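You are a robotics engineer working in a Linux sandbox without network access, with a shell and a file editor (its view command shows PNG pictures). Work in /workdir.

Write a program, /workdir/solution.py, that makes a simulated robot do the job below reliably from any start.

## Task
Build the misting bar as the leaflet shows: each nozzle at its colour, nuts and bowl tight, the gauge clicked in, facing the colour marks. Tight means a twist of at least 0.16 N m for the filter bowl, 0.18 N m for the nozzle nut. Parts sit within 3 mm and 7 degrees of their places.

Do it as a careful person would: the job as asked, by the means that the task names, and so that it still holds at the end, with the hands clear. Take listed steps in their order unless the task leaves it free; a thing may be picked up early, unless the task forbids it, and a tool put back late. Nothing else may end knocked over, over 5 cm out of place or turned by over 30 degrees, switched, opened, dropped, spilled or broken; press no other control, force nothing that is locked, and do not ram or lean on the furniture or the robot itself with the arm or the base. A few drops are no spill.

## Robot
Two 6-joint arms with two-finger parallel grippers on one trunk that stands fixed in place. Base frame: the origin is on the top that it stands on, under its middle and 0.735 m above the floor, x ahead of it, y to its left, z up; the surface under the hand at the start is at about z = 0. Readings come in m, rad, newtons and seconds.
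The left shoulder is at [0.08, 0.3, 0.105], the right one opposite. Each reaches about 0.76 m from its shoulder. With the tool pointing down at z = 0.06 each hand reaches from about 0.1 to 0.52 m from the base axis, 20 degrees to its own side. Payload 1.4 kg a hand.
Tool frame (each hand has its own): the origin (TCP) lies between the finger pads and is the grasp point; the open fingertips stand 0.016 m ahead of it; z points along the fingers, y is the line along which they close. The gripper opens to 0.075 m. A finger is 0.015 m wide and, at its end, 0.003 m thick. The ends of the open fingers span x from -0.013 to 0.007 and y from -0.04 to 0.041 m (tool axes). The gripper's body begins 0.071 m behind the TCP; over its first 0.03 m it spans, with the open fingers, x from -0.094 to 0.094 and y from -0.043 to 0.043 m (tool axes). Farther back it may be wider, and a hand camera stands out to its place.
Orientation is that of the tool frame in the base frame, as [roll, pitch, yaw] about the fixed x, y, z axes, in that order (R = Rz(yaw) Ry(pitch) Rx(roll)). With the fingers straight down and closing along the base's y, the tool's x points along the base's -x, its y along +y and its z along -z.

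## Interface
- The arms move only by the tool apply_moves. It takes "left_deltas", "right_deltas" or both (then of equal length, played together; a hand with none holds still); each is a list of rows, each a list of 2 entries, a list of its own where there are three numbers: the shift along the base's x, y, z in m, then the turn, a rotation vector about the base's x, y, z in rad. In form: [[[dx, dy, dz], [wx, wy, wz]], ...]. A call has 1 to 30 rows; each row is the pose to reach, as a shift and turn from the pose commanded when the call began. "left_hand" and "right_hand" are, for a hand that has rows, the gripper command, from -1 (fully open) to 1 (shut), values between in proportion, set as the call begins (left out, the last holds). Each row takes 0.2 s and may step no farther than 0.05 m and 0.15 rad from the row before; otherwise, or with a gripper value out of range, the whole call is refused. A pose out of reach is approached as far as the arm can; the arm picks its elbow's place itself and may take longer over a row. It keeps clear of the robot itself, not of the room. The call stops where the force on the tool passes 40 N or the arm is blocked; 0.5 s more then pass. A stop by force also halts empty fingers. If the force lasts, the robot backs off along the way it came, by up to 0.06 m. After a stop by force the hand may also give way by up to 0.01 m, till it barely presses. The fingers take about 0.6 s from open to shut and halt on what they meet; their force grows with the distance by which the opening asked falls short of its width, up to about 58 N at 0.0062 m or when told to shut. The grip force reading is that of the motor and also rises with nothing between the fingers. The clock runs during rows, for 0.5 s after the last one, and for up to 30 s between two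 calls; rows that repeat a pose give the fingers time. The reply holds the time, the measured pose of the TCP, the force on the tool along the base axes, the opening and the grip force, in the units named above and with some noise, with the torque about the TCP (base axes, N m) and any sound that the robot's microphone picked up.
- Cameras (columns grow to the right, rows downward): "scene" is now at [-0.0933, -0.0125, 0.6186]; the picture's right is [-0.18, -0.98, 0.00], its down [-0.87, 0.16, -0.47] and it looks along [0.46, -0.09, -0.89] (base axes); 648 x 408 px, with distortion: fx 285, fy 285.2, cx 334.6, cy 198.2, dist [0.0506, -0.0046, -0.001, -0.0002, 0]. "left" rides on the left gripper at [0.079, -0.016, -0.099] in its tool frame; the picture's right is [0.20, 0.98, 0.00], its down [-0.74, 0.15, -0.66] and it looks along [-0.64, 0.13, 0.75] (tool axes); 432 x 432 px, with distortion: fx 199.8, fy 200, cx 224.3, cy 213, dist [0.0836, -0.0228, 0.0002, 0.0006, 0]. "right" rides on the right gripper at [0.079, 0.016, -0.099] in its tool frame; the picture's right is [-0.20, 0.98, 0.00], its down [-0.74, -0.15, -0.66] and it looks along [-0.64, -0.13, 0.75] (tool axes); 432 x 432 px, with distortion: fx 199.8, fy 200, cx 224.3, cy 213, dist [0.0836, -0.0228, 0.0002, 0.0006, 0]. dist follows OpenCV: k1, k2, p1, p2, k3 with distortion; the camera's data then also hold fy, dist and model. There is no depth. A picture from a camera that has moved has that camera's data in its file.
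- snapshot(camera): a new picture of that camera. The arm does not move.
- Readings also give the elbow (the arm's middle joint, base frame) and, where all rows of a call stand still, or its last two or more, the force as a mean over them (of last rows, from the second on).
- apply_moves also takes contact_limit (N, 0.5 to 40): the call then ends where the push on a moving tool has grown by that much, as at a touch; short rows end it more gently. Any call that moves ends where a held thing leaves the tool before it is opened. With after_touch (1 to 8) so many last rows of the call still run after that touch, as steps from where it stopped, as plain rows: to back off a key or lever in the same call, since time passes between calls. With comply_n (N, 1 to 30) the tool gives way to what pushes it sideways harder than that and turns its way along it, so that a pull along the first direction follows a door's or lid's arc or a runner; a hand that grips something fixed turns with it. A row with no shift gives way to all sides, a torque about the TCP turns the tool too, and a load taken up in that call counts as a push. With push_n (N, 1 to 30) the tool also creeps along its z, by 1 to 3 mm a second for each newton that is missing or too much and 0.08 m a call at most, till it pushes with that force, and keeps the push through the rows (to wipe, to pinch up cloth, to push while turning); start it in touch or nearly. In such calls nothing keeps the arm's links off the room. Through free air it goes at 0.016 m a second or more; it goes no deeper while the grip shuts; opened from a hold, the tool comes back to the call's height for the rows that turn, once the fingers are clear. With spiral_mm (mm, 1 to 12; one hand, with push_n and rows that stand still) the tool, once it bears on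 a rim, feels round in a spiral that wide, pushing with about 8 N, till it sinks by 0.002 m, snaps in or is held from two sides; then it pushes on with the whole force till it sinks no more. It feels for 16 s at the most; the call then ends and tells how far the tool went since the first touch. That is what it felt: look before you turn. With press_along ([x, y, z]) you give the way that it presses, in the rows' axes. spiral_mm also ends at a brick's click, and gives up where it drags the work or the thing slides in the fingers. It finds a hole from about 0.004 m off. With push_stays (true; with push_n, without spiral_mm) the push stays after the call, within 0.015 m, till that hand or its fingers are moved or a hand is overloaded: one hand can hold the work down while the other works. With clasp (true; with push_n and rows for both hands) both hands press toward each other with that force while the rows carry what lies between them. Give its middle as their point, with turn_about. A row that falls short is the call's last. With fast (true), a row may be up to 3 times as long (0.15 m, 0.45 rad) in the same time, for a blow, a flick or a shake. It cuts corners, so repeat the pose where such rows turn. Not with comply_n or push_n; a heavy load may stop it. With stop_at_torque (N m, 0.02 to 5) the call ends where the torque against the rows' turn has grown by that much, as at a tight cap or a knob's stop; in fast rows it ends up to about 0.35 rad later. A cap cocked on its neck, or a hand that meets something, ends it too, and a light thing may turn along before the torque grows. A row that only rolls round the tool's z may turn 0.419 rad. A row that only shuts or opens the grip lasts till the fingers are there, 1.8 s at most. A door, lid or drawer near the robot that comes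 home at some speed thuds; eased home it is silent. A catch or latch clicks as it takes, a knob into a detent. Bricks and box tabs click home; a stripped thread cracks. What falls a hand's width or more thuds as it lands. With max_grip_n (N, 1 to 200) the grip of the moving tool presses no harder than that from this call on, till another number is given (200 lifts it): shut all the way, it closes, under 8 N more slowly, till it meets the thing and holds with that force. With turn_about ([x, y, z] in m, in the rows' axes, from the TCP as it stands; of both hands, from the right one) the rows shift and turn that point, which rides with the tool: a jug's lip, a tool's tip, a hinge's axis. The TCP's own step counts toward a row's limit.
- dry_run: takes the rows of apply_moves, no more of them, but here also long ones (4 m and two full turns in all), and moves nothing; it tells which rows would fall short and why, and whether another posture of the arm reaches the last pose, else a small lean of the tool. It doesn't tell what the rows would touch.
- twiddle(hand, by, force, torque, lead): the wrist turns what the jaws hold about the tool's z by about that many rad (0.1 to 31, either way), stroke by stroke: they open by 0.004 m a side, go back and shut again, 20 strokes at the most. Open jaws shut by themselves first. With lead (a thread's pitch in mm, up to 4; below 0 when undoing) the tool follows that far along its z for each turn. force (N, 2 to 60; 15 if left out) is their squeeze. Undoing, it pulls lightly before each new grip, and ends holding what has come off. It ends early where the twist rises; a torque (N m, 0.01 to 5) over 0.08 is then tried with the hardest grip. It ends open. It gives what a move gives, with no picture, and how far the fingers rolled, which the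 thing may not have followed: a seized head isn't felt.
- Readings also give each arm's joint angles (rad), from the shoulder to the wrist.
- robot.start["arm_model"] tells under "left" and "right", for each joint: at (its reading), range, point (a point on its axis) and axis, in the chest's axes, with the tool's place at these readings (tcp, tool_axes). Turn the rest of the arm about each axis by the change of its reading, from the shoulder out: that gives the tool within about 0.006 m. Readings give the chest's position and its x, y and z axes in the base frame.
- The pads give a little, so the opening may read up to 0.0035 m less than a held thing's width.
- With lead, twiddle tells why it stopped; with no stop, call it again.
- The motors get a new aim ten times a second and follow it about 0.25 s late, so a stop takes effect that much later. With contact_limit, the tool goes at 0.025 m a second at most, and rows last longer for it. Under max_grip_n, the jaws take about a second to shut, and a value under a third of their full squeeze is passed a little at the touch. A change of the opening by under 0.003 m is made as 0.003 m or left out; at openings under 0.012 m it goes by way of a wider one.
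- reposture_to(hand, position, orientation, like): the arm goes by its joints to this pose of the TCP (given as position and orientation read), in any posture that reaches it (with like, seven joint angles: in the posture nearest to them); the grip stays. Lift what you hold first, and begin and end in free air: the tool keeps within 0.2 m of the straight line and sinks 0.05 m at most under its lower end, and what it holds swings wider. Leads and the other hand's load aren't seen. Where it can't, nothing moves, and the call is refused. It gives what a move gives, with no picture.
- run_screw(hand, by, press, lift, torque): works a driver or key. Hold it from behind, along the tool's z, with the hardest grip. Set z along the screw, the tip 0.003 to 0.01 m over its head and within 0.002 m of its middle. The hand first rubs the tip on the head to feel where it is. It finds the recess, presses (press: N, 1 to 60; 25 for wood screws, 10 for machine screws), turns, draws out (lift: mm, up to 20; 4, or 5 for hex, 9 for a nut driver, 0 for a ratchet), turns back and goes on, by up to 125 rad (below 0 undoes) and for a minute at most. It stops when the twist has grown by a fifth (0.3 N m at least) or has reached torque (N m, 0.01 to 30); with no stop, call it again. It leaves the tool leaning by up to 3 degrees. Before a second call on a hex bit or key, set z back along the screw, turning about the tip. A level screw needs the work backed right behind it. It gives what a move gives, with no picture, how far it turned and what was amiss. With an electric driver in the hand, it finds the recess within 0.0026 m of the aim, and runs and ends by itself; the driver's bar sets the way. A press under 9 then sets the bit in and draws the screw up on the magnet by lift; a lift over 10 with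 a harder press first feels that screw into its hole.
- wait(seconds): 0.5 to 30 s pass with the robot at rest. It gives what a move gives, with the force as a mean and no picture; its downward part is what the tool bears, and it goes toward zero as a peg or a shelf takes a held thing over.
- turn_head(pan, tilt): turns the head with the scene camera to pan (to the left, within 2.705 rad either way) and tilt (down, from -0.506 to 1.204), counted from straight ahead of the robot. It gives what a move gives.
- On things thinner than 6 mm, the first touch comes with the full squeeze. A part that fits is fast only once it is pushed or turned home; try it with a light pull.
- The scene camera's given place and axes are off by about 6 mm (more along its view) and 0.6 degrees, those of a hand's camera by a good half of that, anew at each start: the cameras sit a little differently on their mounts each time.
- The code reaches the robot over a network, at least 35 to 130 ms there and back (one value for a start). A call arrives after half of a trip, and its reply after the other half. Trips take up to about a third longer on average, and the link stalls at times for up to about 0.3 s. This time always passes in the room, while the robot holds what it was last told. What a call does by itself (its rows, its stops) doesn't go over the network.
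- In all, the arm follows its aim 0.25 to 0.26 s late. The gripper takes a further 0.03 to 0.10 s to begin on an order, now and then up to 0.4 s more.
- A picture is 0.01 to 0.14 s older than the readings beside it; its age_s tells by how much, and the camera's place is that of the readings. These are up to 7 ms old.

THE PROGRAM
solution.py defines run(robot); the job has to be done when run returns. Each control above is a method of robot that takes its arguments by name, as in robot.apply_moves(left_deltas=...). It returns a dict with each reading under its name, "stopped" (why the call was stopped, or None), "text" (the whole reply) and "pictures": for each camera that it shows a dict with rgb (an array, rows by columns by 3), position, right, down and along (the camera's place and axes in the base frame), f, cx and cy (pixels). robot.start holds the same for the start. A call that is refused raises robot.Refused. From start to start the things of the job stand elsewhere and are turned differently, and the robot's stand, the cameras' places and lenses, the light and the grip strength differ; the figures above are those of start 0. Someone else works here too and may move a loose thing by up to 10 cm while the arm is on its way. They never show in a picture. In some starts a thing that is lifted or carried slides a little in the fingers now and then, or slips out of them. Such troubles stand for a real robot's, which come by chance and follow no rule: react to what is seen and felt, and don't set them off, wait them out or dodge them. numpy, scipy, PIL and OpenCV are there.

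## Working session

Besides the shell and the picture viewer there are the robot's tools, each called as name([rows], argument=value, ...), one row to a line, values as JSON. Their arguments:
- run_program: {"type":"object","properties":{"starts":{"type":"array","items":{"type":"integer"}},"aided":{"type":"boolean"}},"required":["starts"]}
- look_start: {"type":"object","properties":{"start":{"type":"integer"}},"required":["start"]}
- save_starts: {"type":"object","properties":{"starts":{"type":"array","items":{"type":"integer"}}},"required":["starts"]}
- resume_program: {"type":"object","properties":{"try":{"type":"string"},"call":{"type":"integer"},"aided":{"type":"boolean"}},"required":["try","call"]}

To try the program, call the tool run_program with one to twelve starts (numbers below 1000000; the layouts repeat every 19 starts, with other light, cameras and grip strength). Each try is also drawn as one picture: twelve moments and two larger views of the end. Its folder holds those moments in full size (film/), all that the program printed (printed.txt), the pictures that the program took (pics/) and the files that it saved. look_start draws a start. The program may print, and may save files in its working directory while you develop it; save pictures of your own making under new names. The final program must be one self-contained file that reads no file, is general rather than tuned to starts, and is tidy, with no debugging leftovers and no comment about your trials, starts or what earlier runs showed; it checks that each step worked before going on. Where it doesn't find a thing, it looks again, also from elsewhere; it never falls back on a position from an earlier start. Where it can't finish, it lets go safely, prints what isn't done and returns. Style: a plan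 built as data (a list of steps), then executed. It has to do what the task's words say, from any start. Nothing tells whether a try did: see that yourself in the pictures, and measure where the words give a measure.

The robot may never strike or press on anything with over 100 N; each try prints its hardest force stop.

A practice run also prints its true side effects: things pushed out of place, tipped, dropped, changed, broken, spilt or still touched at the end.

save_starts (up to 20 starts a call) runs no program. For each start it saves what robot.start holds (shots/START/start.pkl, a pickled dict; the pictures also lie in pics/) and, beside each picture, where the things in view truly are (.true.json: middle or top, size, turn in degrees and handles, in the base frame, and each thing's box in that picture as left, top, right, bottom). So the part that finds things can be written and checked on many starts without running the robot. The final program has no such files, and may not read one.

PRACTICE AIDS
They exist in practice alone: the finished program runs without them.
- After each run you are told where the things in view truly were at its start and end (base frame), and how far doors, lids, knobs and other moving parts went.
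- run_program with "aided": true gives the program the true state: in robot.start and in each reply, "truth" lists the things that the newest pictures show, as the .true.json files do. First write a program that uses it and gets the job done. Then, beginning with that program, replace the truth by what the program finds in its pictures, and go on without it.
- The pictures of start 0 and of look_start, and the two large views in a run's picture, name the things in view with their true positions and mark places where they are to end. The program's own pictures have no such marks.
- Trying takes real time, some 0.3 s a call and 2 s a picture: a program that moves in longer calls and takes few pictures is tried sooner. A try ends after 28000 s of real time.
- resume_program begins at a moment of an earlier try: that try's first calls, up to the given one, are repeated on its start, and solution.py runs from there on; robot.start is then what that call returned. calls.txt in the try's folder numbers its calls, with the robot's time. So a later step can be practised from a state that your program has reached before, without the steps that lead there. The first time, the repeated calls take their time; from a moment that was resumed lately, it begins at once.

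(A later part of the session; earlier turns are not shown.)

```bash
cd /workdir; cat src/mb_job.py; cat dev/harness.py
```

```text
from ma_hands import *  # dev
import traceback  # dev

# ---------------------------------------------------------------- the plan and its execution

@dataclass(eq=False)
class Step:
    """One part to be fitted. Heights are those of its foot over the table, in mm.

    y: its port along the bar. mouth: where it enters. release: where it is let go. rest: where it then stays.
    home: where it is when fastened. torque: the twist with which it is screwed down; without, it is clicked in.
    hovers: the heights over the mouth at which it is lined up. tilt: how far the tool may lean from its axis.
    under: the step whose part lies beneath it."""
    name: str
    kind: Kind
    y: float
    mouth: float
    release: float
    rest: float
    home: float = None
    torque: float = 0.0
    hovers: tuple = (4,)
    tilt: float = 50
    under: "Step" = None
    part: Part = None
    turned: float = 0.0
    setbacks: int = 0

    def seat(self, height):
        return Pose(np.array([0, self.y, height]) * MM)

    def station(self, bench):
        under = self.under and self.under.part
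        centre = under.seat.p if under and under.kind is STRAINER else self.seat(0).p
        hole = Hole(bench.bar, np.r_[centre[:2], self.mouth * MM], (self.mouth - self.release) * MM,
                    tuple(height * MM for height in self.hovers), under=under)
        return Station(bench.bar.pose @ Pose(hole.mouth - hole.depth * Z), hole.depth, tilt=self.tilt * DEG, gap=0.011, hole=hole)


def make_plan(marks):
    """The leaflet's steps in their order. marks: the colours of the marks from the filter's end on."""
    screen = Step("screen in the filter head", SCREEN, FILTER_Y, PORT_TOP, 69, 68.5)
    bowl = Step("bowl screwed over the screen", BOWL, FILTER_Y, PORT_TOP, 75, 76.5, 69.5, 0.26, (47, 6), 20, screen)
    strainers = [Step(f"strainer in the {colour} port", STRAINER, y, PORT_TOP, 68, 62.8) for colour, y in zip(marks, PORT_Y)]
    nozzles = [Step(f"{colour} nozzle on its strainer", NOZZLES[colour], step.y, 83.6, 79.8, 79.8, tilt=35, under=step)
               for colour, step in zip(marks, strainers)]
    nuts = [Step(f"nut screwed over the {colour} nozzle", NUT, step.y, PORT_TOP, 75.5, 75.5, 68.7, 0.26, (35, 13), 25, step)
            for colour, step in zip(marks, nozzles)]
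    gauge = Step("gauge clicked in, facing the marks", GAUGE, GAUGE_Y, GAUGE_TOP, 65, 63, 62.5, tilt=35)
    return [screen, bowl, *strainers, *nozzles, *nuts, gauge]


class Job(Handler):
    """Carries the steps out, and tries each again from what the cameras show when it fails."""

    ATTEMPTS, THREAD = 10, 1200 * DEG

    def __init__(self, robot):
        super().__init__(robot)
        self.plan, self.setback, self.last_seen, self.shunned = [], None, None, []

    def seated(self, step):
        return step.part in self.bench.parts and step.part.seat is not None

    def done(self, step):
        return self.seated(step) and (step.part.fast or not step.home)

    def loose_part(self, step):
        """The loose part of the step's kind that lies best, looked for anew if none is known."""
        for search in (False, True):
            if search:
                self.search_again(step.kind, self.last_seen)
            parts = [part for part in self.bench.parts if part.kind is step.kind and not part.seat]
            if parts:
                goal = self.bench.bar.pose(step.seat(step.rest).p)
                return min(parts, key=lambda part: norm(part.middle - goal) + 0.1 * part.tip)
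        raise Setback(f"the {step.kind.name} is nowhere to be seen")

    def approve(self, arm, step, height, leeway):
        """Sees that the step's part sits at this height, give or take the leeway, and notes its seat."""
        part, wanted = step.part, step.seat(height)
        part.seat = None
        seat = self.inspect(arm, part, wanted)
        off, part.perch = seat.minus(wanted), part.pose
        if norm(off[:2]) > 0.0025 or abs(off[2]) > leeway or norm(off[3:5] if part.kind.round else off[3:]) > 6.5 * DEG:
            raise Setback(f"the {step.kind.name} does not sit right", part.middle)
        part.seat = wanted.shifted(np.clip(off[:3], -0.0006, 0.0006) * [1, 1, 0])
        self.bench.move_bar(self.bench.bar.pose)

    def fit(self, step):
        """Brings a part to its seat."""
        bench, goal = self.bench, step.station(self.bench)
        arm = self.fetch(self.loose_part(step), goal, self.shunned)
        self.enter(arm, goal, min(0.7 * goal.hole.depth, 0.005) - 0.003 * bool(step.torque))
        clicked = step.kind is GAUGE and self.push_in(arm, goal.pose)
        step.part = self.let_go(arm, bench.bar.pose @ step.seat(step.rest), 0.035)
        step.turned = 0.0
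        if clicked:
            self.settle(step)
        else:
            self.approve(arm, step, step.rest, 0.008 if step.torque else 0.0025)

    def fasten(self, step):
        """Screws or presses a part home."""
        if step.torque:
            arm, turned = self.screw(step.part, step.torque, 1.5 * self.THREAD)
            if turned is None:
                self.approve(arm, step, step.rest, 0.008)
                raise Setback(f"the {step.kind.name} does not come tight", step.part.middle)
            step.turned += turned
            if step.turned < self.THREAD / 2:
                self.approve(arm, step, step.home, 0.005)
        else:
            self.press(step.part)
        self.settle(step)

    def settle(self, step):
        """Notes that the step's part is home."""
        step.part.fast, step.part.seat = True, step.seat(step.home)
        self.bench.move_bar(self.bench.bar.pose)

    def put_away(self, arm):
        """Sets down what the hand holds, at the first free place where it can."""
        standing, lying = self.bench.waystations(arm.part)
        stations = [Station(each.pose, slack=slack) for slack in (10 * DEG, 45 * DEG, 90 * DEG)
                    for each in standing + lying if not each.hole]
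        station = next((each for each in stations if self.planner.put_pose(arm, each, self.bench.terrain())), None)
        if station is None:
            raise Setback(f"there is no place to put the {arm.part.kind.name}")
        self.put_down(arm, station)

    def recover(self, setback):
        """Frees the hands and finds the bar again if it is in doubt."""
        self.last_seen = setback.place
        for arm in self.arms:
            if self.planner.hand_room(arm, arm.links[None], arm.width, self.bench.terrain(), self.load(arm))[0] < 0.004:
                self.withdraw(arm, 0.035)
        if setback.bar_moved:
            self.follow_bar()
        for arm in self.arms:
            if arm.part:
                self.put_away(arm)

    def attempt(self, name, action):
        """Recovers from the last setback, if any, and does the action. Returns whether that went well."""
        try:
            if self.setback and self.plan:
                self.recover(self.setback)
            self.setback = None
            checkpoint(self, name)  # dev
            action()
        except Exception as error:
            self.setback = error if isinstance(error, Setback) else Setback(str(error))
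            log("!!!", error if isinstance(error, Setback) else traceback.format_exc())  # dev
            print(f"{name}: {error}")
        return self.setback is None

    def prepare(self):
        """Looks the bench over and makes the plan."""
        if any(self.attempt("survey", self.survey) for _ in range(3)):
            self.plan = make_plan(self.bench.marks)

    def work(self):
        """Goes on with the first step that is not done, until all are or one keeps failing."""
        while (step := next((step for step in self.plan if not self.done(step)), None)) and step.setbacks < self.ATTEMPTS:
            if self.attempt(step.name, lambda: (self.fasten if self.seated(step) else self.fit)(step)):
                self.shunned.clear()
            else:
                step.setbacks += 1

    def finish(self):
        """Sets down whatever is still held, raises the hands clear and tells what is not done."""
        for arm in self.arms if self.bench.bar else ():
            any(self.attempt("clearing the hands", lambda: self.retire(arm)) for _ in range(3))
        undone = [step.name for step in self.plan if not self.done(step)] if self.plan else ["any of the steps"]
        print("Not done: " + "; ".join(undone) if undone else "The misting bar is built.")


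def run(robot):
    cv2.setNumThreads(1)
    job = Job(robot)
    job.prepare()
    job.work()
    job.finish()
import os; os.environ['OMP_NUM_THREADS']='1'; os.environ['OPENBLAS_NUM_THREADS']='1'
import sys,json,shutil
cfg=json.load(open('/workdir/dev/cfg.json'))
sys.path.insert(0,'/workdir/src')
from mb_job import *
import traceback
def run(robot):
    cv2.setNumThreads(1); spy=Spy(robot); n=os.getcwd().split('start')[-1].split('_')[0]
    exec(cfg.get('patch',{}).get(n,''),globals())
    try:
        if cfg.get('resume'):
            job=restore('/workdir/runs/'+cfg['resume'])
        else:
            job=Job(spy); job.prepare()
        only=cfg.get('only',{}).get(n)
        if only:
            full=getattr(job,'full',job.plan); job.full=full; job.plan=[full[i] for i in only]
        job.work(); job.finish()
        log('undone',[s.name for s in job.plan if not job.done(s)])
    except Exception:
        log(traceback.format_exc()); print(traceback.format_exc()[-200:])
    pickle.dump(S.rec,open('rec.pkl','wb'))
    import resource; log('maxrss',resource.getrusage(resource.RUSAGE_SELF).ru_maxrss//1024)
```

```bash
cd /workdir; cat src/m7_plan.py
```

```text
from m6_arm import *  # dev

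# ---------------------------------------------------------------- planning: clearances, routes, grasps

@functools.lru_cache(None)
def hand_points(width, fine=False):
    """Points all over the hand at an opening in mm, and the clearance that each must keep."""
    sections = np.array([(s[0][2], s[0][0], s[3][0], s[0][1], s[3][1]) for s in FINGER_SECTIONS[::-1]], float)
    points = []
    for z in range(16, -69, -2) if fine else (16, 9, 1, -10, -23, -36, -52, -68):
        back, front, inner, outer = (np.interp(z, sections[:, 0], column) for column in sections.T[1:])
        points += [(x, side * (width / 2 + y), z) for side in (-1, 1) for y in (inner, outer)
                   for x in np.linspace(back, front, int((front - back) / (2 if fine else 7 - z / 10)) + 2)]
    points += itertools.product(np.linspace(-96, 8, 6), np.linspace(-45, 45, 5), [-70])
    points += itertools.product((-96, -44, 8), (-45, 0, 45), (-100, -135, -170))
    points += itertools.product((40, 70, 96), (-36, 0, 36), (-76, -100, -130))
    points = np.array(points) * MM
    return points, (np.interp(points[:, 2], [-0.06, 0.016], [6, 0.3]) + np.interp(points[:, 0], [-0.09, -0.03], [6, 0])) * MM


def balls(hand, q):
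    """The arm as balls, from the shoulder to the fingertips: centres and radii."""
    tool, (root, elbow, forearm, wrist) = chain(hand, q)
    centres = [root, (2 * root + elbow) / 3, (root + 2 * elbow) / 3, elbow, (elbow + forearm) / 2, forearm, wrist,
               tool([-0.044, 0, -0.1]), tool([0.079, 0, -0.099]), tool([-0.02, 0, -0.04]), tool.p]
    return np.stack(centres, -2), np.array([50, 45, 45, 55, 50, 50, 45, 60, 30, 50, 30]) * MM


def self_room(hand, q):
    """Distance of the hand's corners from its own upper arm, the column and the feet of the arms."""
    def from_rod(a, b):
        a, way = np.atleast_2d(a)[:, None], np.atleast_2d(b - a)[:, None]
        share = np.clip(((corners - a) * way).sum(-1) / (way**2).sum(-1), 0, 1)
        return norm(corners - a - share[..., None] * way, axis=-1)

    tool, (root, elbow, *_) = chain(hand, q)
    half = np.array([(-5, 34, -6), (-35, 22, -44), (-78, 50, -63), (-6, 48, -64), (-46, 20, -126)])
    corners = tool(np.r_[half, half * [1, -1, 1], [(81, -17 * SIDE[hand], -118), (42, -19 * SIDE[hand], -95)]] * MM)
    beyond = abs(np.stack([corners[..., 0] - 0.06, abs(corners[..., 1]) - 0.3, corners[..., 2]], -1)) - [0.053, 0.122, 0.079]
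    return np.min([from_rod(root, elbow) - 0.065, from_rod(0.018 * X, np.array([-0.198, 0, 0.5])) - 0.064,
                   norm(np.maximum(beyond, 0), axis=-1) + np.minimum(beyond.max(-1), 0)], (0, 2))


@dataclass
class Grasps:
    """The ways to hold a kind of part: tool poses in its frame, with width, tilt from its axis, style and cost."""
    tool: Pose
    width: np.ndarray
    tilt: np.ndarray
    style: np.ndarray
    cost: np.ndarray


@functools.lru_cache(None)
def grasps_of(kind):
    rows, style = [], 0
    for width, level, overs in kind.holds:
        pads = hand_points(round(width), True)[0]
        for spin, over in itertools.product((0,) if kind.round else (0, 180), overs):
            style += 1
            for tilt in np.arange(-175, 181, 5) * DEG:
                R = about(Z, spin * DEG) @ about(Y, -tilt) @ DOWN
                tool = Pose(level * MM * Z + R @ np.array([-1, 0, over - 16]) * MM, R)
                if kind.model.distance(np.r_[tool(pads), tool(pads) - 3 * MM * Z]).min() > -0.8 * MM:
                    rows.append((tool.p, R, width * MM, tilt, style, 0.5 * (1 - over / overs[0])))
    p, R, *rest = map(np.array, zip(*rows))
    return Grasps(Pose(p, R), *rest)


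@dataclass(eq=False)
class Hole:
    """Where a part's foot goes in: the mouth in the frame of a body, how far below the mouth the part is let go,
    the heights above the mouth at which the foot is lined up, how far off the middle it may be, and the part
    that has to be there already."""
    body: Body
    mouth: np.ndarray
    depth: float
    hovers: tuple = (0.004,)
    play: float = 0.0008
    under: Part = None


@dataclass(eq=False)
class Station:
    """A pose in which a part is taken or put.

    lift: the straight way up from it. slack: how far the part may lean when let go there.
    tilt: how far the tool may lean from the part's axis. gap: how much wider than the part the fingers open."""
    pose: Pose
    lift: float = 0.02
    slack: float = 0.0
    tilt: float = np.pi
    cost: float = 0.0
    gap: float = 0.013
    hole: Hole = None

    @property
    def rise(self):
        """How much farther the shoulder swings the hand up after the lift."""
        return max(self.hole.hovers[0] + 0.01, 0.03) if self.hole else 0.04 - self.lift


class Planner:
    """Finds clear routes, grasps, and places to put a part down for a better grasp."""

    TRANSIT = 0.075
    EFFORT = np.array([1.5, 1.5, 1.2, 0.8, 0.8, 0.6])

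    def __init__(self, arms):
        self.arms = arms
        self.lookouts = {arm: self.postures(arm.hand) for arm in arms}

    @staticmethod
    def postures(hand, count=5000):
        """A stock of postures with the hand above everything on the bench."""
        swing, reach, height, tilt, lean, roll = np.random.default_rng(0).uniform(
            (-1.5, 0.1, 0.11, -0.3, -0.4, -1.9), (1.6, 0.56, 0.24, 0.9, 0.4, 1.9), (count, 6)).T
        facing = about(Z, SIDE[hand] * swing)
        place = shoulder(hand) * [1, 1, 0] + facing[:, :, 0] * reach[:, None] + np.outer(height, Z)
        q = inverse(hand, Pose(place, facing @ about(Y, -tilt) @ about(X, lean) @ about(Z, roll) @ DOWN))
        return q[joint_room(q) > 0.12]

    def other(self, arm):
        return self.arms[arm is self.arms[0]]

    @staticmethod
    def hand_room(arm, q, width, terrain, load=None):
        """Clearance to spare over the bench in each of these postures, with the points of a load in the tool's frame."""
        points, margins = hand_points(round(width / MM))
        if load is not None:
            points, margins = np.r_[points, load], np.r_[margins, np.zeros(len(load))]
        shell = balls(arm.hand, q)[0][:, 4:7, None] + 0.055 * np.array([X, Y, -Y, -Z])
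        return np.minimum((terrain.clearance(arm.rig.tool(q)(points)) - margins).min(-1), terrain.clearance(shell).min((1, 2)))

    def body_room(self, arm, q, terrain, others=False, leeway=0.0):
        """Clearance to spare from the walls and the robot itself in each of these postures.

        others: whether the other arm counts where it is now, rather than out of the way."""
        (centres, radii), other = balls(arm.hand, q), self.other(arm)
        spare = [((point - centres[:, 1:]) @ normal - radii[1:]).min(1) - 0.02 for point, normal in terrain.walls]
        apart = self.apart(arm, q, other, other.q if others else HOMES[0])
        return np.min(spare + [self_room(arm.hand, q) - 0.008 * (1 - leeway), apart - 0.04 + 0.008 * leeway], 0)

    def room(self, arm, q, width, terrain, load=None, others=False):
        return np.minimum(self.hand_room(arm, q, width, terrain, load), self.body_room(arm, q, terrain, others))

    @staticmethod
    def apart(arm, q, other, other_q):
        """Distance of one arm in each of these postures from the other arm in one posture."""
        centres, radii = balls(arm.hand, q)
        return (norm(centres[:, :, None] - balls(other.hand, other_q)[0], axis=-1) - radii[:, None] - radii).min((1, 2))

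    def route(self, arm, goal, width, terrain, load=None):
        """Joint waypoints that take the arm clear of everything to the goal, or None."""
        ends = np.array([arm.links, goal])
        if self.body_room(arm, ends[1:], terrain, True, 1.0)[0] < -0.006:
            return None
        tools, spare = arm.rig.tool(ends), self.room(arm, ends, width, terrain, load, True)
        tips = np.vstack([hand_points(round(width / MM))[0][::3]] + [load] * (load is not None))
        lowest = tools(tips)[..., 2].min(1)

        def clear(q, want):
            poses = arm.rig.tool(q)
            away = poses.p[:, None] - tools.p
            floor = np.minimum((lowest - 0.01 + np.maximum(norm(away[..., :2], axis=-1) - 0.025, 0)).min(1), self.TRANSIT)
            need = np.minimum((spare - 2 * MM + 0.1 * norm(away, axis=-1)).min(1), want)
            return (poses(tips)[..., 2].min(1) >= floor) & (self.room(arm, q, width, terrain, load, True) >= need)

        def passable(a, b, want):
            path = subdivided(arm.hand, np.array([a, b]), 0.012, 0.08)
            return clear(path[::4], want).all() and clear(path, want).all()

        lifts = [ends - SHOULDER * angle for angle in (0.07, 0.15, 0.26, 0.42)]
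        lifts += [arm.rig.joints(tools.shifted(rise * Z)) for rise in (0.02, 0.045, 0.08, 0.13)]
        stock = self.lookouts[arm]
        detours = stock[np.argsort(norm((stock[:, None] - ends) * self.EFFORT, axis=-1).sum(1))[:400:6]]
        for want, extra in itertools.product((0.016, 0.007), ([], [detours, HOMES])):
            nodes = np.vstack(lifts + extra)
            nodes = nodes[joint_room(nodes) >= min(joint_room(ends).min(), 0.02)]
            nodes = np.vstack([ends, nodes[clear(nodes, want)] if len(nodes) else nodes])
            costs, checked = norm((nodes[:, None] - nodes) * self.EFFORT, axis=-1) + 0.05, set()
            for _ in range(400):
                before = dijkstra(costs, indices=1, return_predecessors=True)[1]
                if before[0] < 0:
                    break
                way = [0]
                while way[-1] != 1:
                    way.append(before[way[-1]])
                for leg in sorted(set(zip(way, way[1:])) - checked, key=min):
                    checked.add(leg)
                    if not passable(*nodes[list(leg)], want):
                        costs[leg] = costs[leg[::-1]] = 0
                        break
                else:
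                    return nodes[way[1:]]
        return None

    def rate(self, arm, tools, width, station, terrain, leeway=0.0):
        """Cost of using each of these tool poses at the station; infinite where the arm cannot.

        leeway, from 0 to 1, eats into the safety margins."""
        cost = np.full(len(tools.p), np.inf)
        i = np.flatnonzero((tools.axis[:, 2] < 0.1 * leeway - 0.35) & (abs(tools.R[:, 2, 1]) < 0.65))
        if not len(i):
            return cost
        q, lifted = arm.rig.joints(tools[i]), arm.rig.joints(tools[i].shifted(station.lift * Z))
        reach = np.minimum(joint_room(q), joint_room(lifted) + 0.04)
        i, q, lifted, reach = (values[reach > 0.09 - 0.05 * leeway] for values in (i, q, lifted, reach))
        raised = lifted - np.outer(station.rise / norm((tools.p[i] - shoulder(arm.hand))[:, :2], axis=1), SHOULDER)
        for each in np.unique(width[i]):
            k = width[i] == each
            spare = np.min([self.hand_room(arm, q[k], each + station.gap, terrain) + 0.003 * leeway]
                           + [self.body_room(arm, at[k], terrain, False, leeway) for at in (q, lifted, raised)], 0)
            lean = angle_between(tools.axis[i[k]], -Z)
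            cost[i[k]] = (np.where(spare > 0, 0.8 * np.exp(-np.maximum(spare, 0) / 0.002), np.inf)
                          + 1.5 * np.exp(-reach[k] / 0.15) + 0.8 * lean**2 + 3 * tools.R[i[k], 2, 1] ** 2
                          + 0.05 * q[k, 5] ** 2 + 0.5 * (q[k, 4] - np.pi / 2) ** 2)
        return cost

    @staticmethod
    def spins(kind, pose, count=24):
        """The poses that are the same to this kind of part, beginning with the one whose y is level."""
        if not kind.round:
            return Pose(pose.p[None], pose.R[None])
        level = turn_onto(Z, pose.axis) @ about(Z, np.arctan2(pose.axis[1], pose.axis[0]))
        return Pose(np.tile(pose.p, (count, 1)), level @ about(Z, np.arange(count) * 2 * np.pi / count))

    def options(self, arm, kind, station, terrain, leeway):
        """For each grasp of the kind, its least cost at the station and the tool pose that has it."""
        grasps, spins = grasps_of(kind), self.spins(kind, station.pose, 72 if leeway else 24)
        tools = spins[:, None] @ grasps.tool
        usable = np.broadcast_to(abs(grasps.tilt) <= station.tilt + 1e-6, tools.p.shape[:2])
        cost, widths = np.full(usable.shape, np.inf), np.broadcast_to(grasps.width, usable.shape)
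        cost[usable] = self.rate(arm, tools[usable], widths[usable], station, terrain, leeway)
        return cost.min(0), tools[cost.argmin(0), np.arange(cost.shape[1])]

    def first_leg(self, kind, source, goal, tiers, options, shunned):
        """The arm, grasp, tool pose and station of the first carry on the best way from source to goal, or None.

        tiers: groups of stations on the way, each tried only if those before offer no good way.
        options: gives each arm's options at a station. shunned: (arm, tool pose) of grasps that have failed."""
        grasps = grasps_of(kind)
        leaning = abs((grasps.tilt[:, None] - grasps.tilt + np.pi) % (2 * np.pi) - np.pi)
        leaning[grasps.style[:, None] != grasps.style] = np.inf
        stations, takes, puts, leg = [], [], [], None
        for good, tier in zip((3.5, 7.0, np.inf), itertools.chain([[source, goal]], tiers)):
            for station in tier:
                found = options(station)
                penalty = np.where(leaning <= station.slack + 1e-6, 2.5 * np.minimum(leaning, 1), np.inf)
                stations.append(station)
                takes.append(np.array([cost + grasps.cost for cost, _ in found]))
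                puts.append(np.array([(cost + penalty).min(1) + station.cost for cost, _ in found]))
                if station is source:
                    tools = [tool for _, tool in found]
                    for arm, tool in shunned:
                        a = self.arms.index(arm)
                        takes[0][a] += 1.5 * (norm(tools[a].minus(tool)[:, 3:], axis=1) < 12 * DEG)
            legs = np.array([[(take + put).min() for put in puts] for take in takes])
            rest = np.where(np.arange(len(stations)) == 1, 0, np.inf)
            for _ in range(3):
                rest[2:] = (legs + rest).min(1)[2:]
            best = (legs[0] + rest).argmin()
            total = legs[0, best] + rest[best]
            if total < np.inf:
                a, g = np.unravel_index((takes[0] + puts[best]).argmin(), takes[0].shape)
                leg = self.arms[a], g, tools[a][g], stations[best]
                S.total = total  # dev
            if total < good:
                break
        return leg

    def way(self, part, goal, tiers, terrain, shunned):
        """The first carry for a part, with the width to which the fingers open; or None.

        Where no square grasp fits, the fingers come askew and turn the part as they close."""
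        kind = part.kind
        centre = part.pose(kind.holds[0][1] * MM * Z)
        options = functools.lru_cache(None)(
            lambda station, leeway: [self.options(arm, kind, station, terrain, leeway) for arm in self.arms])
        for leeway, skew in ((0, 0), (0.5, 0), (1, 0), (1, 25), (1, -25), (1, 45), (1, -45)):
            source = Station(part.pose.turned(about(Z, skew * DEG), centre), gap=0.013 + 0.0003 * abs(skew) * kind.round)
            leg = self.first_leg(kind, source, goal, tiers, lambda s: options(s, leeway * (s in (source, goal))), shunned)
            if leg:
                arm, grasp, tool, station = leg
                width = grasps_of(kind).width[grasp]
                S.grasp = grasp, leeway, skew  # dev
                return arm, tool, width, min(width + source.gap, arm.OPEN), station
        return None

    def put_pose(self, arm, station, terrain):
        """The best tool pose for putting the held part at the station, or None."""
        kind, in_hand = arm.part.kind, arm.in_hand
        leans = np.arange(-station.slack, station.slack + 1e-6, 5 * DEG)
        tools = self.spins(kind, station.pose)[:, None] @ Pose(np.zeros((len(leans), 3)), about(in_hand.R[1], leans)) @ in_hand.inv
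        tools = Pose(tools.p.reshape(-1, 3), tools.R.reshape(-1, 3, 3))
        if not station.hole:
            parts = tools @ in_hand
            tools = tools.shifted((station.pose(kind.model.centre) - parts(kind.model.centre)) * [1, 1, 0])
            points = (tools @ in_hand)(kind.model.points)
            tools = tools.shifted(Z * (terrain.under(points) - points[..., 2]).max(1)[:, None])
        for leeway in (0.0, 0.5, 1.0):
            cost = self.rate(arm, tools, np.full(len(tools.p), arm.width), station, terrain, leeway)
            cost += 2.5 * np.tile(abs(leans), len(cost) // len(leans)) + 0.15 * norm(tools.minus(arm.tool)[:, 3:], axis=1)
            if cost.min() < np.inf:
                return tools[cost.argmin()]
        return None

    def stroke(self, kind, foot, terrain):
        """The arm and tool poses of the best clockwise stroke for screwing a part down, or None."""
        (width, level, *_), best = kind.turning, (0, None)
        for arm, tilt in itertools.product(self.arms, (0, 5, 10, 15, 20)):
            outward = foot - shoulder(arm.hand)
            yaws = np.arctan2(outward[1], outward[0]) + np.arange(100, -101, -5) * DEG
            R = about(Y, -tilt * DEG) @ DOWN
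            tools = Pose(foot, about(Z, yaws)) @ Pose((level + 6) * MM * Z + R @ np.array([-1, 0, -10]) * MM, R)
            q = arm.rig.joints(tools)
            free = joint_room(q) > 0.12
            if free.any():
                raised = q[free] - SHOULDER * 0.04 / norm(outward[:2])
                free[free] = np.minimum(self.room(arm, q[free], (width + 14) * MM, terrain) - 0.004,
                                        self.body_room(arm, raised, terrain)) > 0
                run = max(np.split(np.arange(len(q)), np.flatnonzero(~free)), key=len)
                run = run[free[run]]
                if len(run) > 8 and 5 * len(run) - 3 * tilt + 100 > best[0]:
                    best = 5 * len(run) - 3 * tilt + 100, (arm, tools[run])
        return best[1]
```

```bash
cd /workdir; cat src/m8_bench.py src/m9_scout.py
```

```text
from m7_plan import *  # dev
from devtrace import *  # dev

# ---------------------------------------------------------------- what the cameras tell of the bench

KIT = {SCREEN: 1, BOWL: 1, STRAINER: 4, NUT: 4, GAUGE: 1, **{kind: 1 for kind in NOZZLES.values()}}


def wood_gains(rgb):
    """Channel gains that give the board's wood its usual colour, or None if too little of it shows."""
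    pixels = rgb[::4, ::4].reshape(-1, 3) + 1.0
    red, blue = np.log(pixels[:, 0] / pixels[:, 1]), np.log(pixels[:, 1] / pixels[:, 2])
    wood = (red > 0.13) & (red < 0.36) & (blue > 0.2) & (blue < 0.6) & (pixels[:, 1] > 60)
    return COLOURS[MATERIAL["wood"]] / np.median(pixels[wood], 0) if wood.sum() > 300 else None


def find_bar(view):
    """The bar and the colours of its marks from the filter's end on, found by the row of marks; or None."""
    size = np.array(view.image.shape[1::-1])
    patch = Patch(view, [], size / 2, size / 2 - 2, 1.0)
    spots = []
    for colour in MARKS:
        count, _, stats, centres = cv2.connectedComponentsWithStats(np.uint8(patch.density(colour) > 8))
        spots += [(colour, view.at_height(patch.uv[0, 0] + centres[i], 19.4 * MM))
                  for i in range(1, count) if stats[i, cv2.CC_STAT_AREA] > 12]
    best, best_quality = None, 0.3
    for (_, first), (_, last) in itertools.permutations(spots, 2):
        if abs(norm(first - last) + PORT_Y[-1] * MM) > 0.015:
            continue
        places = np.linspace(first, last, 4)
        row = [min(spots, key=lambda s: norm(s[1] - place)) for place in places]
        marks = tuple(colour for colour, _ in row)
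        if len(set(marks)) == 4 and norm(np.array([p for _, p in row]) - places, axis=1).max() < 0.012:
            R = about(Z, np.arctan2(-(first - last)[0], (first - last)[1]))
            bar = Body(bar_model(marks), Pose(places.mean(0) - R @ np.array([-35.4, np.mean(PORT_Y), 19.4]) * MM, R))
            fit = fit_body(bar, [view], [Body(board_model(), bar.pose)], stiffness([0.01, 0.01, 1e-5, 1e-4, 1e-4, 0.1]))
            if fit.quality > best_quality:
                best, best_quality = (bar, marks), fit.quality
    return best


def prior_about(point, origin, sigmas, R):
    """Information matrix for a pose at origin whose standard deviations hold at another point, along the axes R."""
    lever = np.eye(6)
    lever[:3, 3:] = np.cross(np.eye(3), point - origin).T
    return lever.T @ stiffness(sigmas, R) @ lever


class Bench:
    """The fixed things, the loose parts, and the looking that keeps them up to date."""

    def __init__(self, robot, arms):
        self.robot, self.arms = robot, arms
        self.gains = {camera: [] for camera in ("scene", *SIDE)}
        self.parts, self.fixtures, self.backdrop = [], [Body(stand_model(), Pose())], []
        self.bar = self.board = self.marks = self.landmark = self.finder = None
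        self.phantoms, self.floor, self.looks = [], 0.075, 0
        self._terrain = None, None
        self.lenses = {arm: self.view(arm.hand, robot.start["pictures"][arm.hand]) for arm in arms}

    def view(self, camera, picture):
        gains = wood_gains(picture["rgb"])
        if gains is not None and len(self.gains[camera]) < 15:
            self.gains[camera].append(gains)
        return View(picture, np.median(self.gains[camera], 0) if self.gains[camera] else 1.0)

    def lay_out(self, bar, marks):
        self.bar, self.marks, self.board = bar, marks, Body(board_model(), bar.pose)
        self.fixtures[1:] = [bar, self.board, Body(surroundings_model(), bar.pose)]
        self.backdrop = [Body(backdrop_model(), bar.pose)]
        self.move_bar(bar.pose)

    def move_bar(self, pose):
        """Sets the bar's pose, and with it the poses of the parts on it."""
        self.bar.pose = pose
        fitted = [part for part in self.parts if part.seat]
        for part in fitted:
            part.pose = pose @ part.seat
        pieces = self.board.model.pieces + self.bar.model.pieces_at(self.board.pose.inv @ pose)
        self.landmark = Body(Model(pieces), self.board.pose)
        self.finder = Finder(Terrain([self.board, self.bar] + fitted), self.board)

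    def world(self, but=None):
        return self.fixtures + self.backdrop + [part for part in self.parts if part is not but]

    def terrain(self, but=None):
        bodies = [body for body in self.world(but) if body not in self.backdrop]
        key = [self.floor] + [(body, body.pose) for body in bodies]
        if key != self._terrain[0]:
            corner = self.board.pose(np.array([TABLE_X[1], TABLE_Y[1], 0]) * MM)
            self._terrain = key, Terrain(bodies, [(corner, normal) for normal in self.board.pose.R.T[:2]], self.floor)
        return self._terrain[1]

    def overview(self):
        """A picture from the head."""
        view = self.view("scene", self.robot.snapshot(camera="scene")["pictures"]["scene"])
        view.robot = [Body(limb_model(arm.hand, arm.q, True), Pose()) for arm in self.arms]
        return view

    def look(self, arm):
        """A picture from a hand, with the camera's pose as the calibration has it."""
        view = self.view(arm.hand, self.robot.snapshot(camera=arm.hand)["pictures"][arm.hand])
        q = inverse(arm.hand, view.pose @ arm.rig.mount.inv)
        if abs(q - arm.q).max() < 0.02:
            arm.q = q
        self.looks += 1
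        view.arm, view.links, view.number = arm, arm.links, self.looks
        view.robot = [Body(hand_model(arm.width), Pose())] + [
            Body(limb_model(each.hand, each.q, each is not arm), Pose()) for each in self.arms]
        self.seat(view)
        keep(view)  # dev
        return view

    @staticmethod
    def seat(view):
        view.pose, view.robot[0].pose = view.arm.rig.camera(view.links), view.arm.rig.tool(view.links)

    def sight_fingers(self, view):
        arm, fingers = view.arm, view.robot[0]
        anchor = fingers.pose
        if not arm.finger_sightings:
            shift, middle = view.best_shift(fingers, [self.landmark], 10)
            fingers.pose = anchor.shifted((view.ray(middle + shift) - view.ray(middle)) * 0.125)
        fit = fit_body(fingers, [view], [self.landmark], stiffness([0.003] * 3 + [0.002] * 3), anchor=anchor)
        if fit.quality > 0.5:
            R = view.pose.R
            arm.finger_sightings[view.number] = view.pose.inv(fingers.pose.p), R.T @ fit.information[:3, :3] @ R

    def calibrate(self, arm, views, search=0, sigmas=(0.008,) * 3 + (0.05,) * 3):
        """Fits the arm's calibration to what its views show of the bar, the board and its own open fingers."""
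        others = [b for b in self.world() if b not in (self.bar, self.board)]
        for view in views:
            self.seat(view)
            if self.floor:
                self.sight_fingers(view)
            fit = fit_camera(view, self.landmark, others, search, sigmas)
            arm.sightings.pop(view.number, None)
            if fit.quality > 0.4 and fit.count > 100:
                arm.sightings[view.number] = view.links, view.pose, fit.information
            shot(view, [self.landmark], f"cal {fit.quality:.2f} {fit.count}")  # dev
        if arm.sightings:
            misses = arm.rig.solve(list(arm.sightings.values()), list(arm.finger_sightings.values()))
            log("cal", arm.hand, f"{fit.quality:.2f}", fit.count, misses[-1:].round(1), len(misses), (misses > 5).sum(), misses.round(1) if len(views) > 1 else "")  # dev
        for view in views:
            self.seat(view)

    def sight(self, body, view, hiding=()):
        """The bar or the board as this view has it, which takes out what is left of the arm's errors; or None."""
        world = [b for b in self.world() if b not in (body, self.bar)] + list(hiding)
        for doubt, reaches in ((1, (6, 4, 3, 2)), (2, (16, 12, 8, 6, 4, 3, 2))):
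            seen = Body((self.bar if body is self.bar else self.landmark).model, body.pose)
            sigmas = (0.002 * doubt, 0.002 * doubt, 0.001, 0.003, 0.003, 0.005 * doubt**2)
            fit = fit_body(seen, [view], world, prior_about(view.arm.tool.p, body.pose.p, sigmas, np.eye(3)), reaches, gap=3.0)
            point = body.pose.inv(view.arm.tool.p)  # dev
            log("   sight %.2f" % fit.quality, fit.count, mm(seen.pose(point) - body.pose(point)), (rotvec(seen.pose.R @ body.pose.R.T) / DEG).round(2))  # dev
            if fit.quality > 0.44:
                return seen
        return None

    def sharpness(self, arm, cameras, points):
        """How well each camera pose would show each point, from 0 to 1."""
        lens = self.lenses[arm]
        if not lens.robot:
            lens.robot, lens.pose = [Body(hand_model(arm.OPEN), arm.rig.mount.inv)], Pose()
            grid = np.stack(np.meshgrid(*(np.arange(0, n, 4) for n in lens.image.shape[1::-1])), -1)
            free = lens.cast(lens.robot, lens.ray(grid.reshape(-1, 2)))[1].reshape(grid.shape[:2]) < 0
            lens.margin = cv2.distanceTransform(np.pad(np.uint8(free), 1), cv2.DIST_L2, 3)[1:-1, 1:-1]
        columns = []
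        for some in np.array_split(points, len(points) // 40 + 1):
            local = cameras.inv(some)
            cell = np.clip(lens.pixel(local) / 4, 0, np.array(lens.margin.shape[::-1]) - 1).astype(int)
            far = norm(local, axis=-1)
            steep = (cameras.p[:, None, 2] - some[:, 2]) / far
            columns.append(np.float32(np.clip((lens.margin[cell[..., 1], cell[..., 0]] - 2) / 5, 0, 1)
                                      * np.clip((0.42 - far) / 0.2, 0, 1) * np.clip((steep - 0.35) / 0.35, 0, 1)))
        return np.hstack(columns)

    def sides(self, middle, views, world):
        """The views that show a point clearly, the nearest first."""
        def clear(view):
            ray = middle - view.pose.p
            return (ray @ view.pose.axis > 0.05 and norm(ray) < 0.45 and view.inside(view.pixel(middle), 15)
                    and view.cast(world + view.robot, unit(ray)[None])[0][0] > norm(ray) - 0.012)
        return sorted(filter(clear, views), key=lambda view: norm(middle - view.pose.p))

    def missing(self):
        held = [arm.part for arm in self.arms if arm.part]
        return [kind for kind, count in KIT.items() if sum(p.kind is kind for p in self.parts + held) < count]

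    def gone(self, part, view, shown):
        """Whether the view, which has to show this share of the part's place, has it empty. Forgets the part if so."""
        world = self.world() + [arm.part for arm in self.arms if arm.part is not None and arm is view.arm]
        if part.fast or norm(part.middle - view.pose.p) > 0.28 or exposure(view, part, world) < shown:
            return False
        evidence = judge(part, [view], world)[1]
        log("   there %.2f" % evidence, part.kind.name) if shown < 0.8 else 0  # dev
        if evidence < -0.3:
            self.parts.remove(part)
            shot(view, [part], f"gone {evidence:.2f}", part.middle)  # dev
            compare(f"GONE {evidence:.2f}", part)  # dev
        return evidence < -0.3

    def audit(self, view):
        """Forgets the parts that the view plainly shows to be gone, and looks in it for those that are missing."""
        for part in list(self.parts):
            self.gone(part, view, 0.8)
        if self.missing():
            self.discover([view])

    def discover(self, views, earlier=()):
        """Adds the parts of the kit that are not yet known and that these views show. Returns the doubtful finds."""
        leads = [(norm(middle - view.pose.p) + 0.2 * (self.finder.ground.under(middle) > 0.015), view, middle, kinds)
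                 for view in views for middle, kinds in self.finder.blobs(self.missing(), view, self.world())]
        tried, doubtful = [], []
        for _, view, middle, kinds in sorted(leads, key=lambda lead: lead[0]):
            kinds = [kind for kind in kinds if kind in self.missing()]
            if not kinds or sum(norm(middle - place) < 0.02 for place in tried) > 1:
                continue
            sides = self.sides(middle, [*views, *earlier], self.world())
            if view not in sides or any(part.model.distance(part.pose.inv(middle)[None])[0] < 0.004 for part in self.parts):
                continue
            tried.append(middle)
            part = self.finder.identify(kinds, middle, [view] + [v for v in sides if v is not view][:2], self.world())
            if part and all(norm(part.middle - other.middle) > 0.012 for other in self.parts + self.phantoms):
                (self.parts if part.sure >= 1 else doubtful).append(part)
                shot(view, [part], f"found {part.kind.name} {part.sure:.2f}", part.middle)  # dev
                compare(f"found {part.sure:.2f}", part)  # dev
        return sorted((part for part in doubtful if part.kind in self.missing()), key=lambda part: -part.sure)

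    def spots(self, part, count):
        """Free places on the board for putting the part down, spread over the reach of both arms."""
        grid = self.board.pose(np.array(list(itertools.product(range(-160, 125, 20), range(-410, 395, 20), [9]))) * MM)
        disc = np.concatenate([r * about(Z, np.arange(20) * np.pi / 10)[:, :, 0] for r in np.linspace(0, 1, 7)])
        under = [self.terrain(part).under(grid[:, None] + disc * (part.model.girth + margin)) for margin in (0.008, 0.03)]
        reach = np.array([norm((grid - shoulder(hand))[:, :2], axis=1) for hand in SIDE])
        free = (under[0].min(1) > 0.008) & (under[1].max(1) < 0.01) & (abs(reach.min(0) - 0.28) < 0.1)
        grid, reach = grid[free], reach[:, free]
        if not len(grid):
            return grid
        chosen = [reach.max(0).argmin(), (norm(grid - part.middle, axis=1) + abs(reach.min(0) - 0.27)).argmin()]
        while len(chosen) < count:
            chosen.append((norm(grid[:, None] - grid[chosen], axis=-1).min(1) - 0.15 * norm(grid - part.middle, axis=1)).argmax())
        return grid[chosen]

    def waystations(self, part):
        """Where the part may be put down on its way: first standing or in its holes, then lying."""
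        kind, standing, lying = part.kind, [], []
        for (*mouth, bore), foot in zip(kind.sockets, self.finder.sockets(kind)):
            if all(norm((other.middle - foot)[:2]) > 0.02 for other in self.parts if other is not part):
                play = min((bore - kind.stem[1]) / 2, 2.2)
                hole = Hole(self.board, np.array(mouth) * MM, min(kind.stem[0], 11) * MM, play=play * MM)
                slack, cost = (0, 1.6) if play < 1.5 else (15 if kind.round else 10, 0.9)
                standing += [Station(Pose(foot, about(Z, yaw * DEG)), slack=slack * DEG, tilt=50 * DEG, cost=cost, hole=hole)
                             for yaw in range(0, 1 if kind.round else 360, 15)]
        for (tip, slack), (rank, spot) in itertools.product(kind.parkings, enumerate(self.spots(part, 8))):
            for yaw in range(0, 360 if tip else 1, 30) if rank < 3 or not tip else ():
                R = about(Z, yaw * DEG) @ about(Y, tip * DEG)
                pose = self.finder.ground.settled(kind.model, Pose(spot - R @ kind.model.centre, R))
                (lying if tip else standing).append(Station(pose, slack=slack * DEG, cost=1.5 if tip else 0.8))
        return standing, lying
from m8_bench import *  # dev

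# ---------------------------------------------------------------- moving about and looking for things

class Scout:
    """Takes the hands from place to place and to where their cameras show what is needed."""

    def __init__(self, robot):
        self.robot = robot
        self.arms = [Arm(robot, hand) for hand in SIDE]
        self.bench, self.planner = Bench(robot, self.arms), Planner(self.arms)
        self.lookouts = self.planner.lookouts
        S.bench = self.bench  # dev

    @staticmethod
    def load(arm):
        return arm.in_hand(arm.part.model.points[::2]) if arm.part else None

    @staticmethod
    def check(arm, stopped=None):
        """Raises a setback if the arm has lost what it held or was stopped."""
        if arm.part and (stopped and "left" in stopped or arm.width < arm.holding - 0.006):
            name, arm.part = arm.part.kind.name, None
            raise Setback(f"the {name} slipped out of the fingers", arm.tool.p)
        if stopped:
            if "blocked" in stopped:
                arm.send(arm.refuge[None])
            raise Setback(f"the {arm.hand} arm was stopped: {stopped}")

    def go(self, arm, goal, width=None):
        """Takes the arm to these joint angles by a clear way. Returns whether there was one."""
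        if not arm.aim_known:
            arm.anchor()
        route = self.planner.route(arm, goal, max(width or 0, arm.width), self.bench.terrain(), self.load(arm))
        if route is not None:
            self.check(arm, arm.follow(route, 0.9, width=width))
        return route is not None

    def retire(self, arm, postures=()):
        """Raises the arm out of the way, and most of all out of the way of these postures of the other arm."""
        other = self.planner.other(arm)
        apart = np.min([self.planner.apart(arm, HOMES, other, q) for q in [other.q, *postures]], 0)
        room = self.planner.room(arm, HOMES, arm.width, self.bench.terrain(), self.load(arm), True)
        order = np.argsort(-np.minimum(apart, 0.1), kind="stable")
        for home in HOMES[order[room[order] > 0.007]]:
            if abs(arm.q - home).max() < 0.05 or self.go(arm, home):
                return
        raise Setback(f"the {arm.hand} arm cannot get out of the way")

    def make_way(self, arm, postures, distance=0.08):
        """Sends the other arm aside if it is nearer than this to any of these postures of the arm."""
        other = self.planner.other(arm)
        if self.planner.apart(arm, postures, other, other.q).min() < distance:
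            self.retire(other, postures)

    def travel(self, arm, goal, width=None):
        """Takes the arm to these joint angles, after sending the other arm aside if need be."""
        for distance in (0.08, np.inf):
            self.make_way(arm, np.linspace(arm.q, goal, 7), distance)
            if self.go(arm, goal, width):
                return
        raise Setback(f"no clear way for the {arm.hand} arm")

    def look_from_best(self, worths):
        """Takes a picture from the clear lookout that is worth most, less the way there; None if there is none."""
        offers, most = [], max(worth.max() for worth in worths.values())
        for arm, worth in worths.items():
            q = self.lookouts[arm]
            score = worth - 0.06 * most * abs(q - arm.q).max(1)
            order = np.argsort(-score)[:200]
            room = self.planner.room(arm, q[order], arm.OPEN, self.bench.terrain())
            offers += [(score[i], arm, q[i]) for i in order[(room > 0.016) & (worth[order] > 0)][:2]]
        for _, arm, q in sorted(offers, key=lambda offer: -offer[0]):
            try:
                self.travel(arm, q, arm.OPEN)
                return self.bench.look(arm)
            except Setback as setback:
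                print(setback)
        return None

    def look_at(self, point, unlike=(), arms=None):
        """A close picture of a point, from another side than these views."""
        worths = {}
        for arm in arms or self.arms:
            cameras = arm.rig.camera(self.lookouts[arm])
            worths[arm] = self.bench.sharpness(arm, cameras, point[None])[:, 0] * (1.3 - 2 * norm(cameras.p - point, axis=1))
            for view in unlike:
                worths[arm] *= np.clip(angle_between(cameras.p - point, view.pose.p - point) / (45 * DEG), 0.05, 1)
        return self.look_from_best(worths)

    def spot_bar(self):
        """The bar and its marks as the head sees them, after moving the arms and the head if need be."""
        found = find_bar(self.bench.overview())
        for pan, tilt in ((0, 1.1), (0.45, 1.0), (-0.3, 1.0), (0.2, 0.85)):
            if found:
                break
            for arm in self.arms:
                if self.bench.bar:
                    self.retire(arm)
                else:
                    arm.anchor(HOMES[0])
            self.robot.turn_head(pan=pan, tilt=tilt)
            found = find_bar(self.bench.overview())
        if not found:
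            raise Setback("the bar is not in sight", bar_moved=True)
        log("bar", mm(found[0].pose.p), rotvec(found[0].pose.R) / DEG, found[1])  # dev
        return found

    def follow_bar(self):
        """Finds the bar again on its board, first from the head and then from close by."""
        bench, views = self.bench, []
        for arm in self.arms:
            self.retire(arm)
        bench.move_bar(self.spot_bar()[0].pose)
        for _ in range(2):
            views += filter(None, [self.look_at(bench.bar.pose(np.array([-0.02, 0, 0.05])), views,
                                                [arm for arm in self.arms if not arm.part])])
        bar = Body(bench.bar.model, bench.bar.pose)
        fit = fit_body(bar, views, bench.world(), stiffness([0.01, 0.01, 1e-5, 1e-4, 1e-4, 0.1]), (14, 10, 6, 4, 3, 2))
        if fit.quality > 0.45:
            bench.move_bar(bar.pose)

    def ground(self):
        """Points all over the table where a part may lie, and how likely each is."""
        grid = np.array(list(itertools.product(range(-400, 200, 30), range(-470, 510, 30), [15]))) * MM
        ground = self.bench.board.pose(grid)
        free = Terrain(self.bench.fixtures).under(ground) < 0.03
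        return ground[free], np.where((grid[free, 0] > -0.26) & (abs(grid[free, 1]) < 0.48), 1.0, 0.15)

    def shown(self, view, ground):
        """How well the view shows each point of the ground."""
        rays = ground - view.pose.p
        open_ = view.cast(self.bench.world() + view.robot, unit(rays))[0] > norm(rays, axis=1) - 0.015
        return self.bench.sharpness(view.arm, view.pose[None], ground)[0] * open_

    def novelty(self, arm, views):
        """How unlike the postures of these views each lookout is."""
        novelty = np.ones(len(self.lookouts[arm]))
        for view in views:
            if view.arm is arm:
                off = (self.lookouts[arm] - view.links) / [0.6, 0.8, 0.8, 0.6, 0.5, 1.2]
                novelty *= 1 - 0.9 * np.exp(-(off**2).sum(1))
        return novelty

    def survey(self):
        """Calibrates each arm on the bar, then looks over the whole bench for the parts."""
        bench = self.bench
        bench.lay_out(*self.spot_bar())
        for arm in self.arms:
            arm.sightings.clear()
        along_bar = bench.bar.pose(np.array(list(itertools.product((-35, 10), range(-190, 190, 30), [50]))) * MM)
        views, (ground, unseen) = [], self.ground()
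        for arm in self.arms:
            q = self.lookouts[arm]
            cameras, height = arm.rig.camera(q), forward(arm.hand, q).p[:, 2]
            of_bar, of_ground = (bench.sharpness(arm, cameras, points) for points in (along_bar, ground))
            own = np.clip(0.6 + 4 * SIDE[arm.hand] * ground[:, 1], 0, 1)
            for _ in range(14):
                if len(arm.sightings) < 5:
                    worth = of_bar.mean(1) * (height > (0.125 if arm.sightings else 0.17)) * self.novelty(arm, views)
                else:
                    worth = of_ground @ np.float32(unseen * own) * self.novelty(arm, views)
                    if worth.max() < 4:
                        break
                view = self.look_from_best({arm: worth})
                if view:
                    views.append(view)
                    bench.calibrate(arm, [view], 32 if len(arm.sightings) < 3 else 12)
                    unseen *= 1 - self.shown(view, ground)
            bench.calibrate(arm, [view for view in views if view.arm is arm])
            if len(arm.sightings) < 4:
                raise Setback(f"the {arm.hand} arm could not be calibrated")
            log("rig", arm.rig.x[:6] / DEG, mm(arm.rig.x[6:12]), arm.rig.x[12:15] / DEG, mm(arm.rig.x[15:18]))  # dev
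        self.search(KIT, ground, unseen, views, bench.discover(views), 10)
        bench.floor = 0.0

    def search(self, kinds, ground, unseen, views, doubtful, looks):
        """Looks at doubtful finds and at the unseen ground until no part of these kinds is missing."""
        bench, examined = self.bench, []
        sight = functools.lru_cache(None)(lambda arm: bench.sharpness(arm, arm.rig.camera(self.lookouts[arm]), ground))
        for _ in range(looks):
            wanted = [kind for kind in bench.missing() if kind in kinds]
            log("missing", [k.name for k in wanted], len(doubtful))  # dev
            if not wanted:
                return
            doubtful = [part for part in doubtful
                        if part.kind in wanted and sum(norm(part.middle - place) < 0.02 for place in examined) < 2]
            if doubtful:
                examined.append(doubtful.pop(0).middle)
                view = self.look_at(examined[-1], bench.sides(examined[-1], views, bench.world())[:2])
            else:
                view = self.look_from_best({arm: sight(arm) @ np.float32(unseen) * self.novelty(arm, views)
                                            for arm in self.arms})
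            if view:
                unseen = unseen * (1 - 0.9 * self.shown(view, ground))
                doubtful = bench.discover([view], views) + doubtful
                views = views[-20:] + [view]

    def search_again(self, kind, place=None):
        """Looks for a part that has gone missing, first around the place where it was last seen."""
        ground, unseen = self.ground()
        if place is not None:
            unseen = unseen * (0.1 + 1 / (1 + (norm((ground - place)[:, :2], axis=1) / 0.09) ** 4))
        self.search([kind], ground, unseen, [], [], 30)
```

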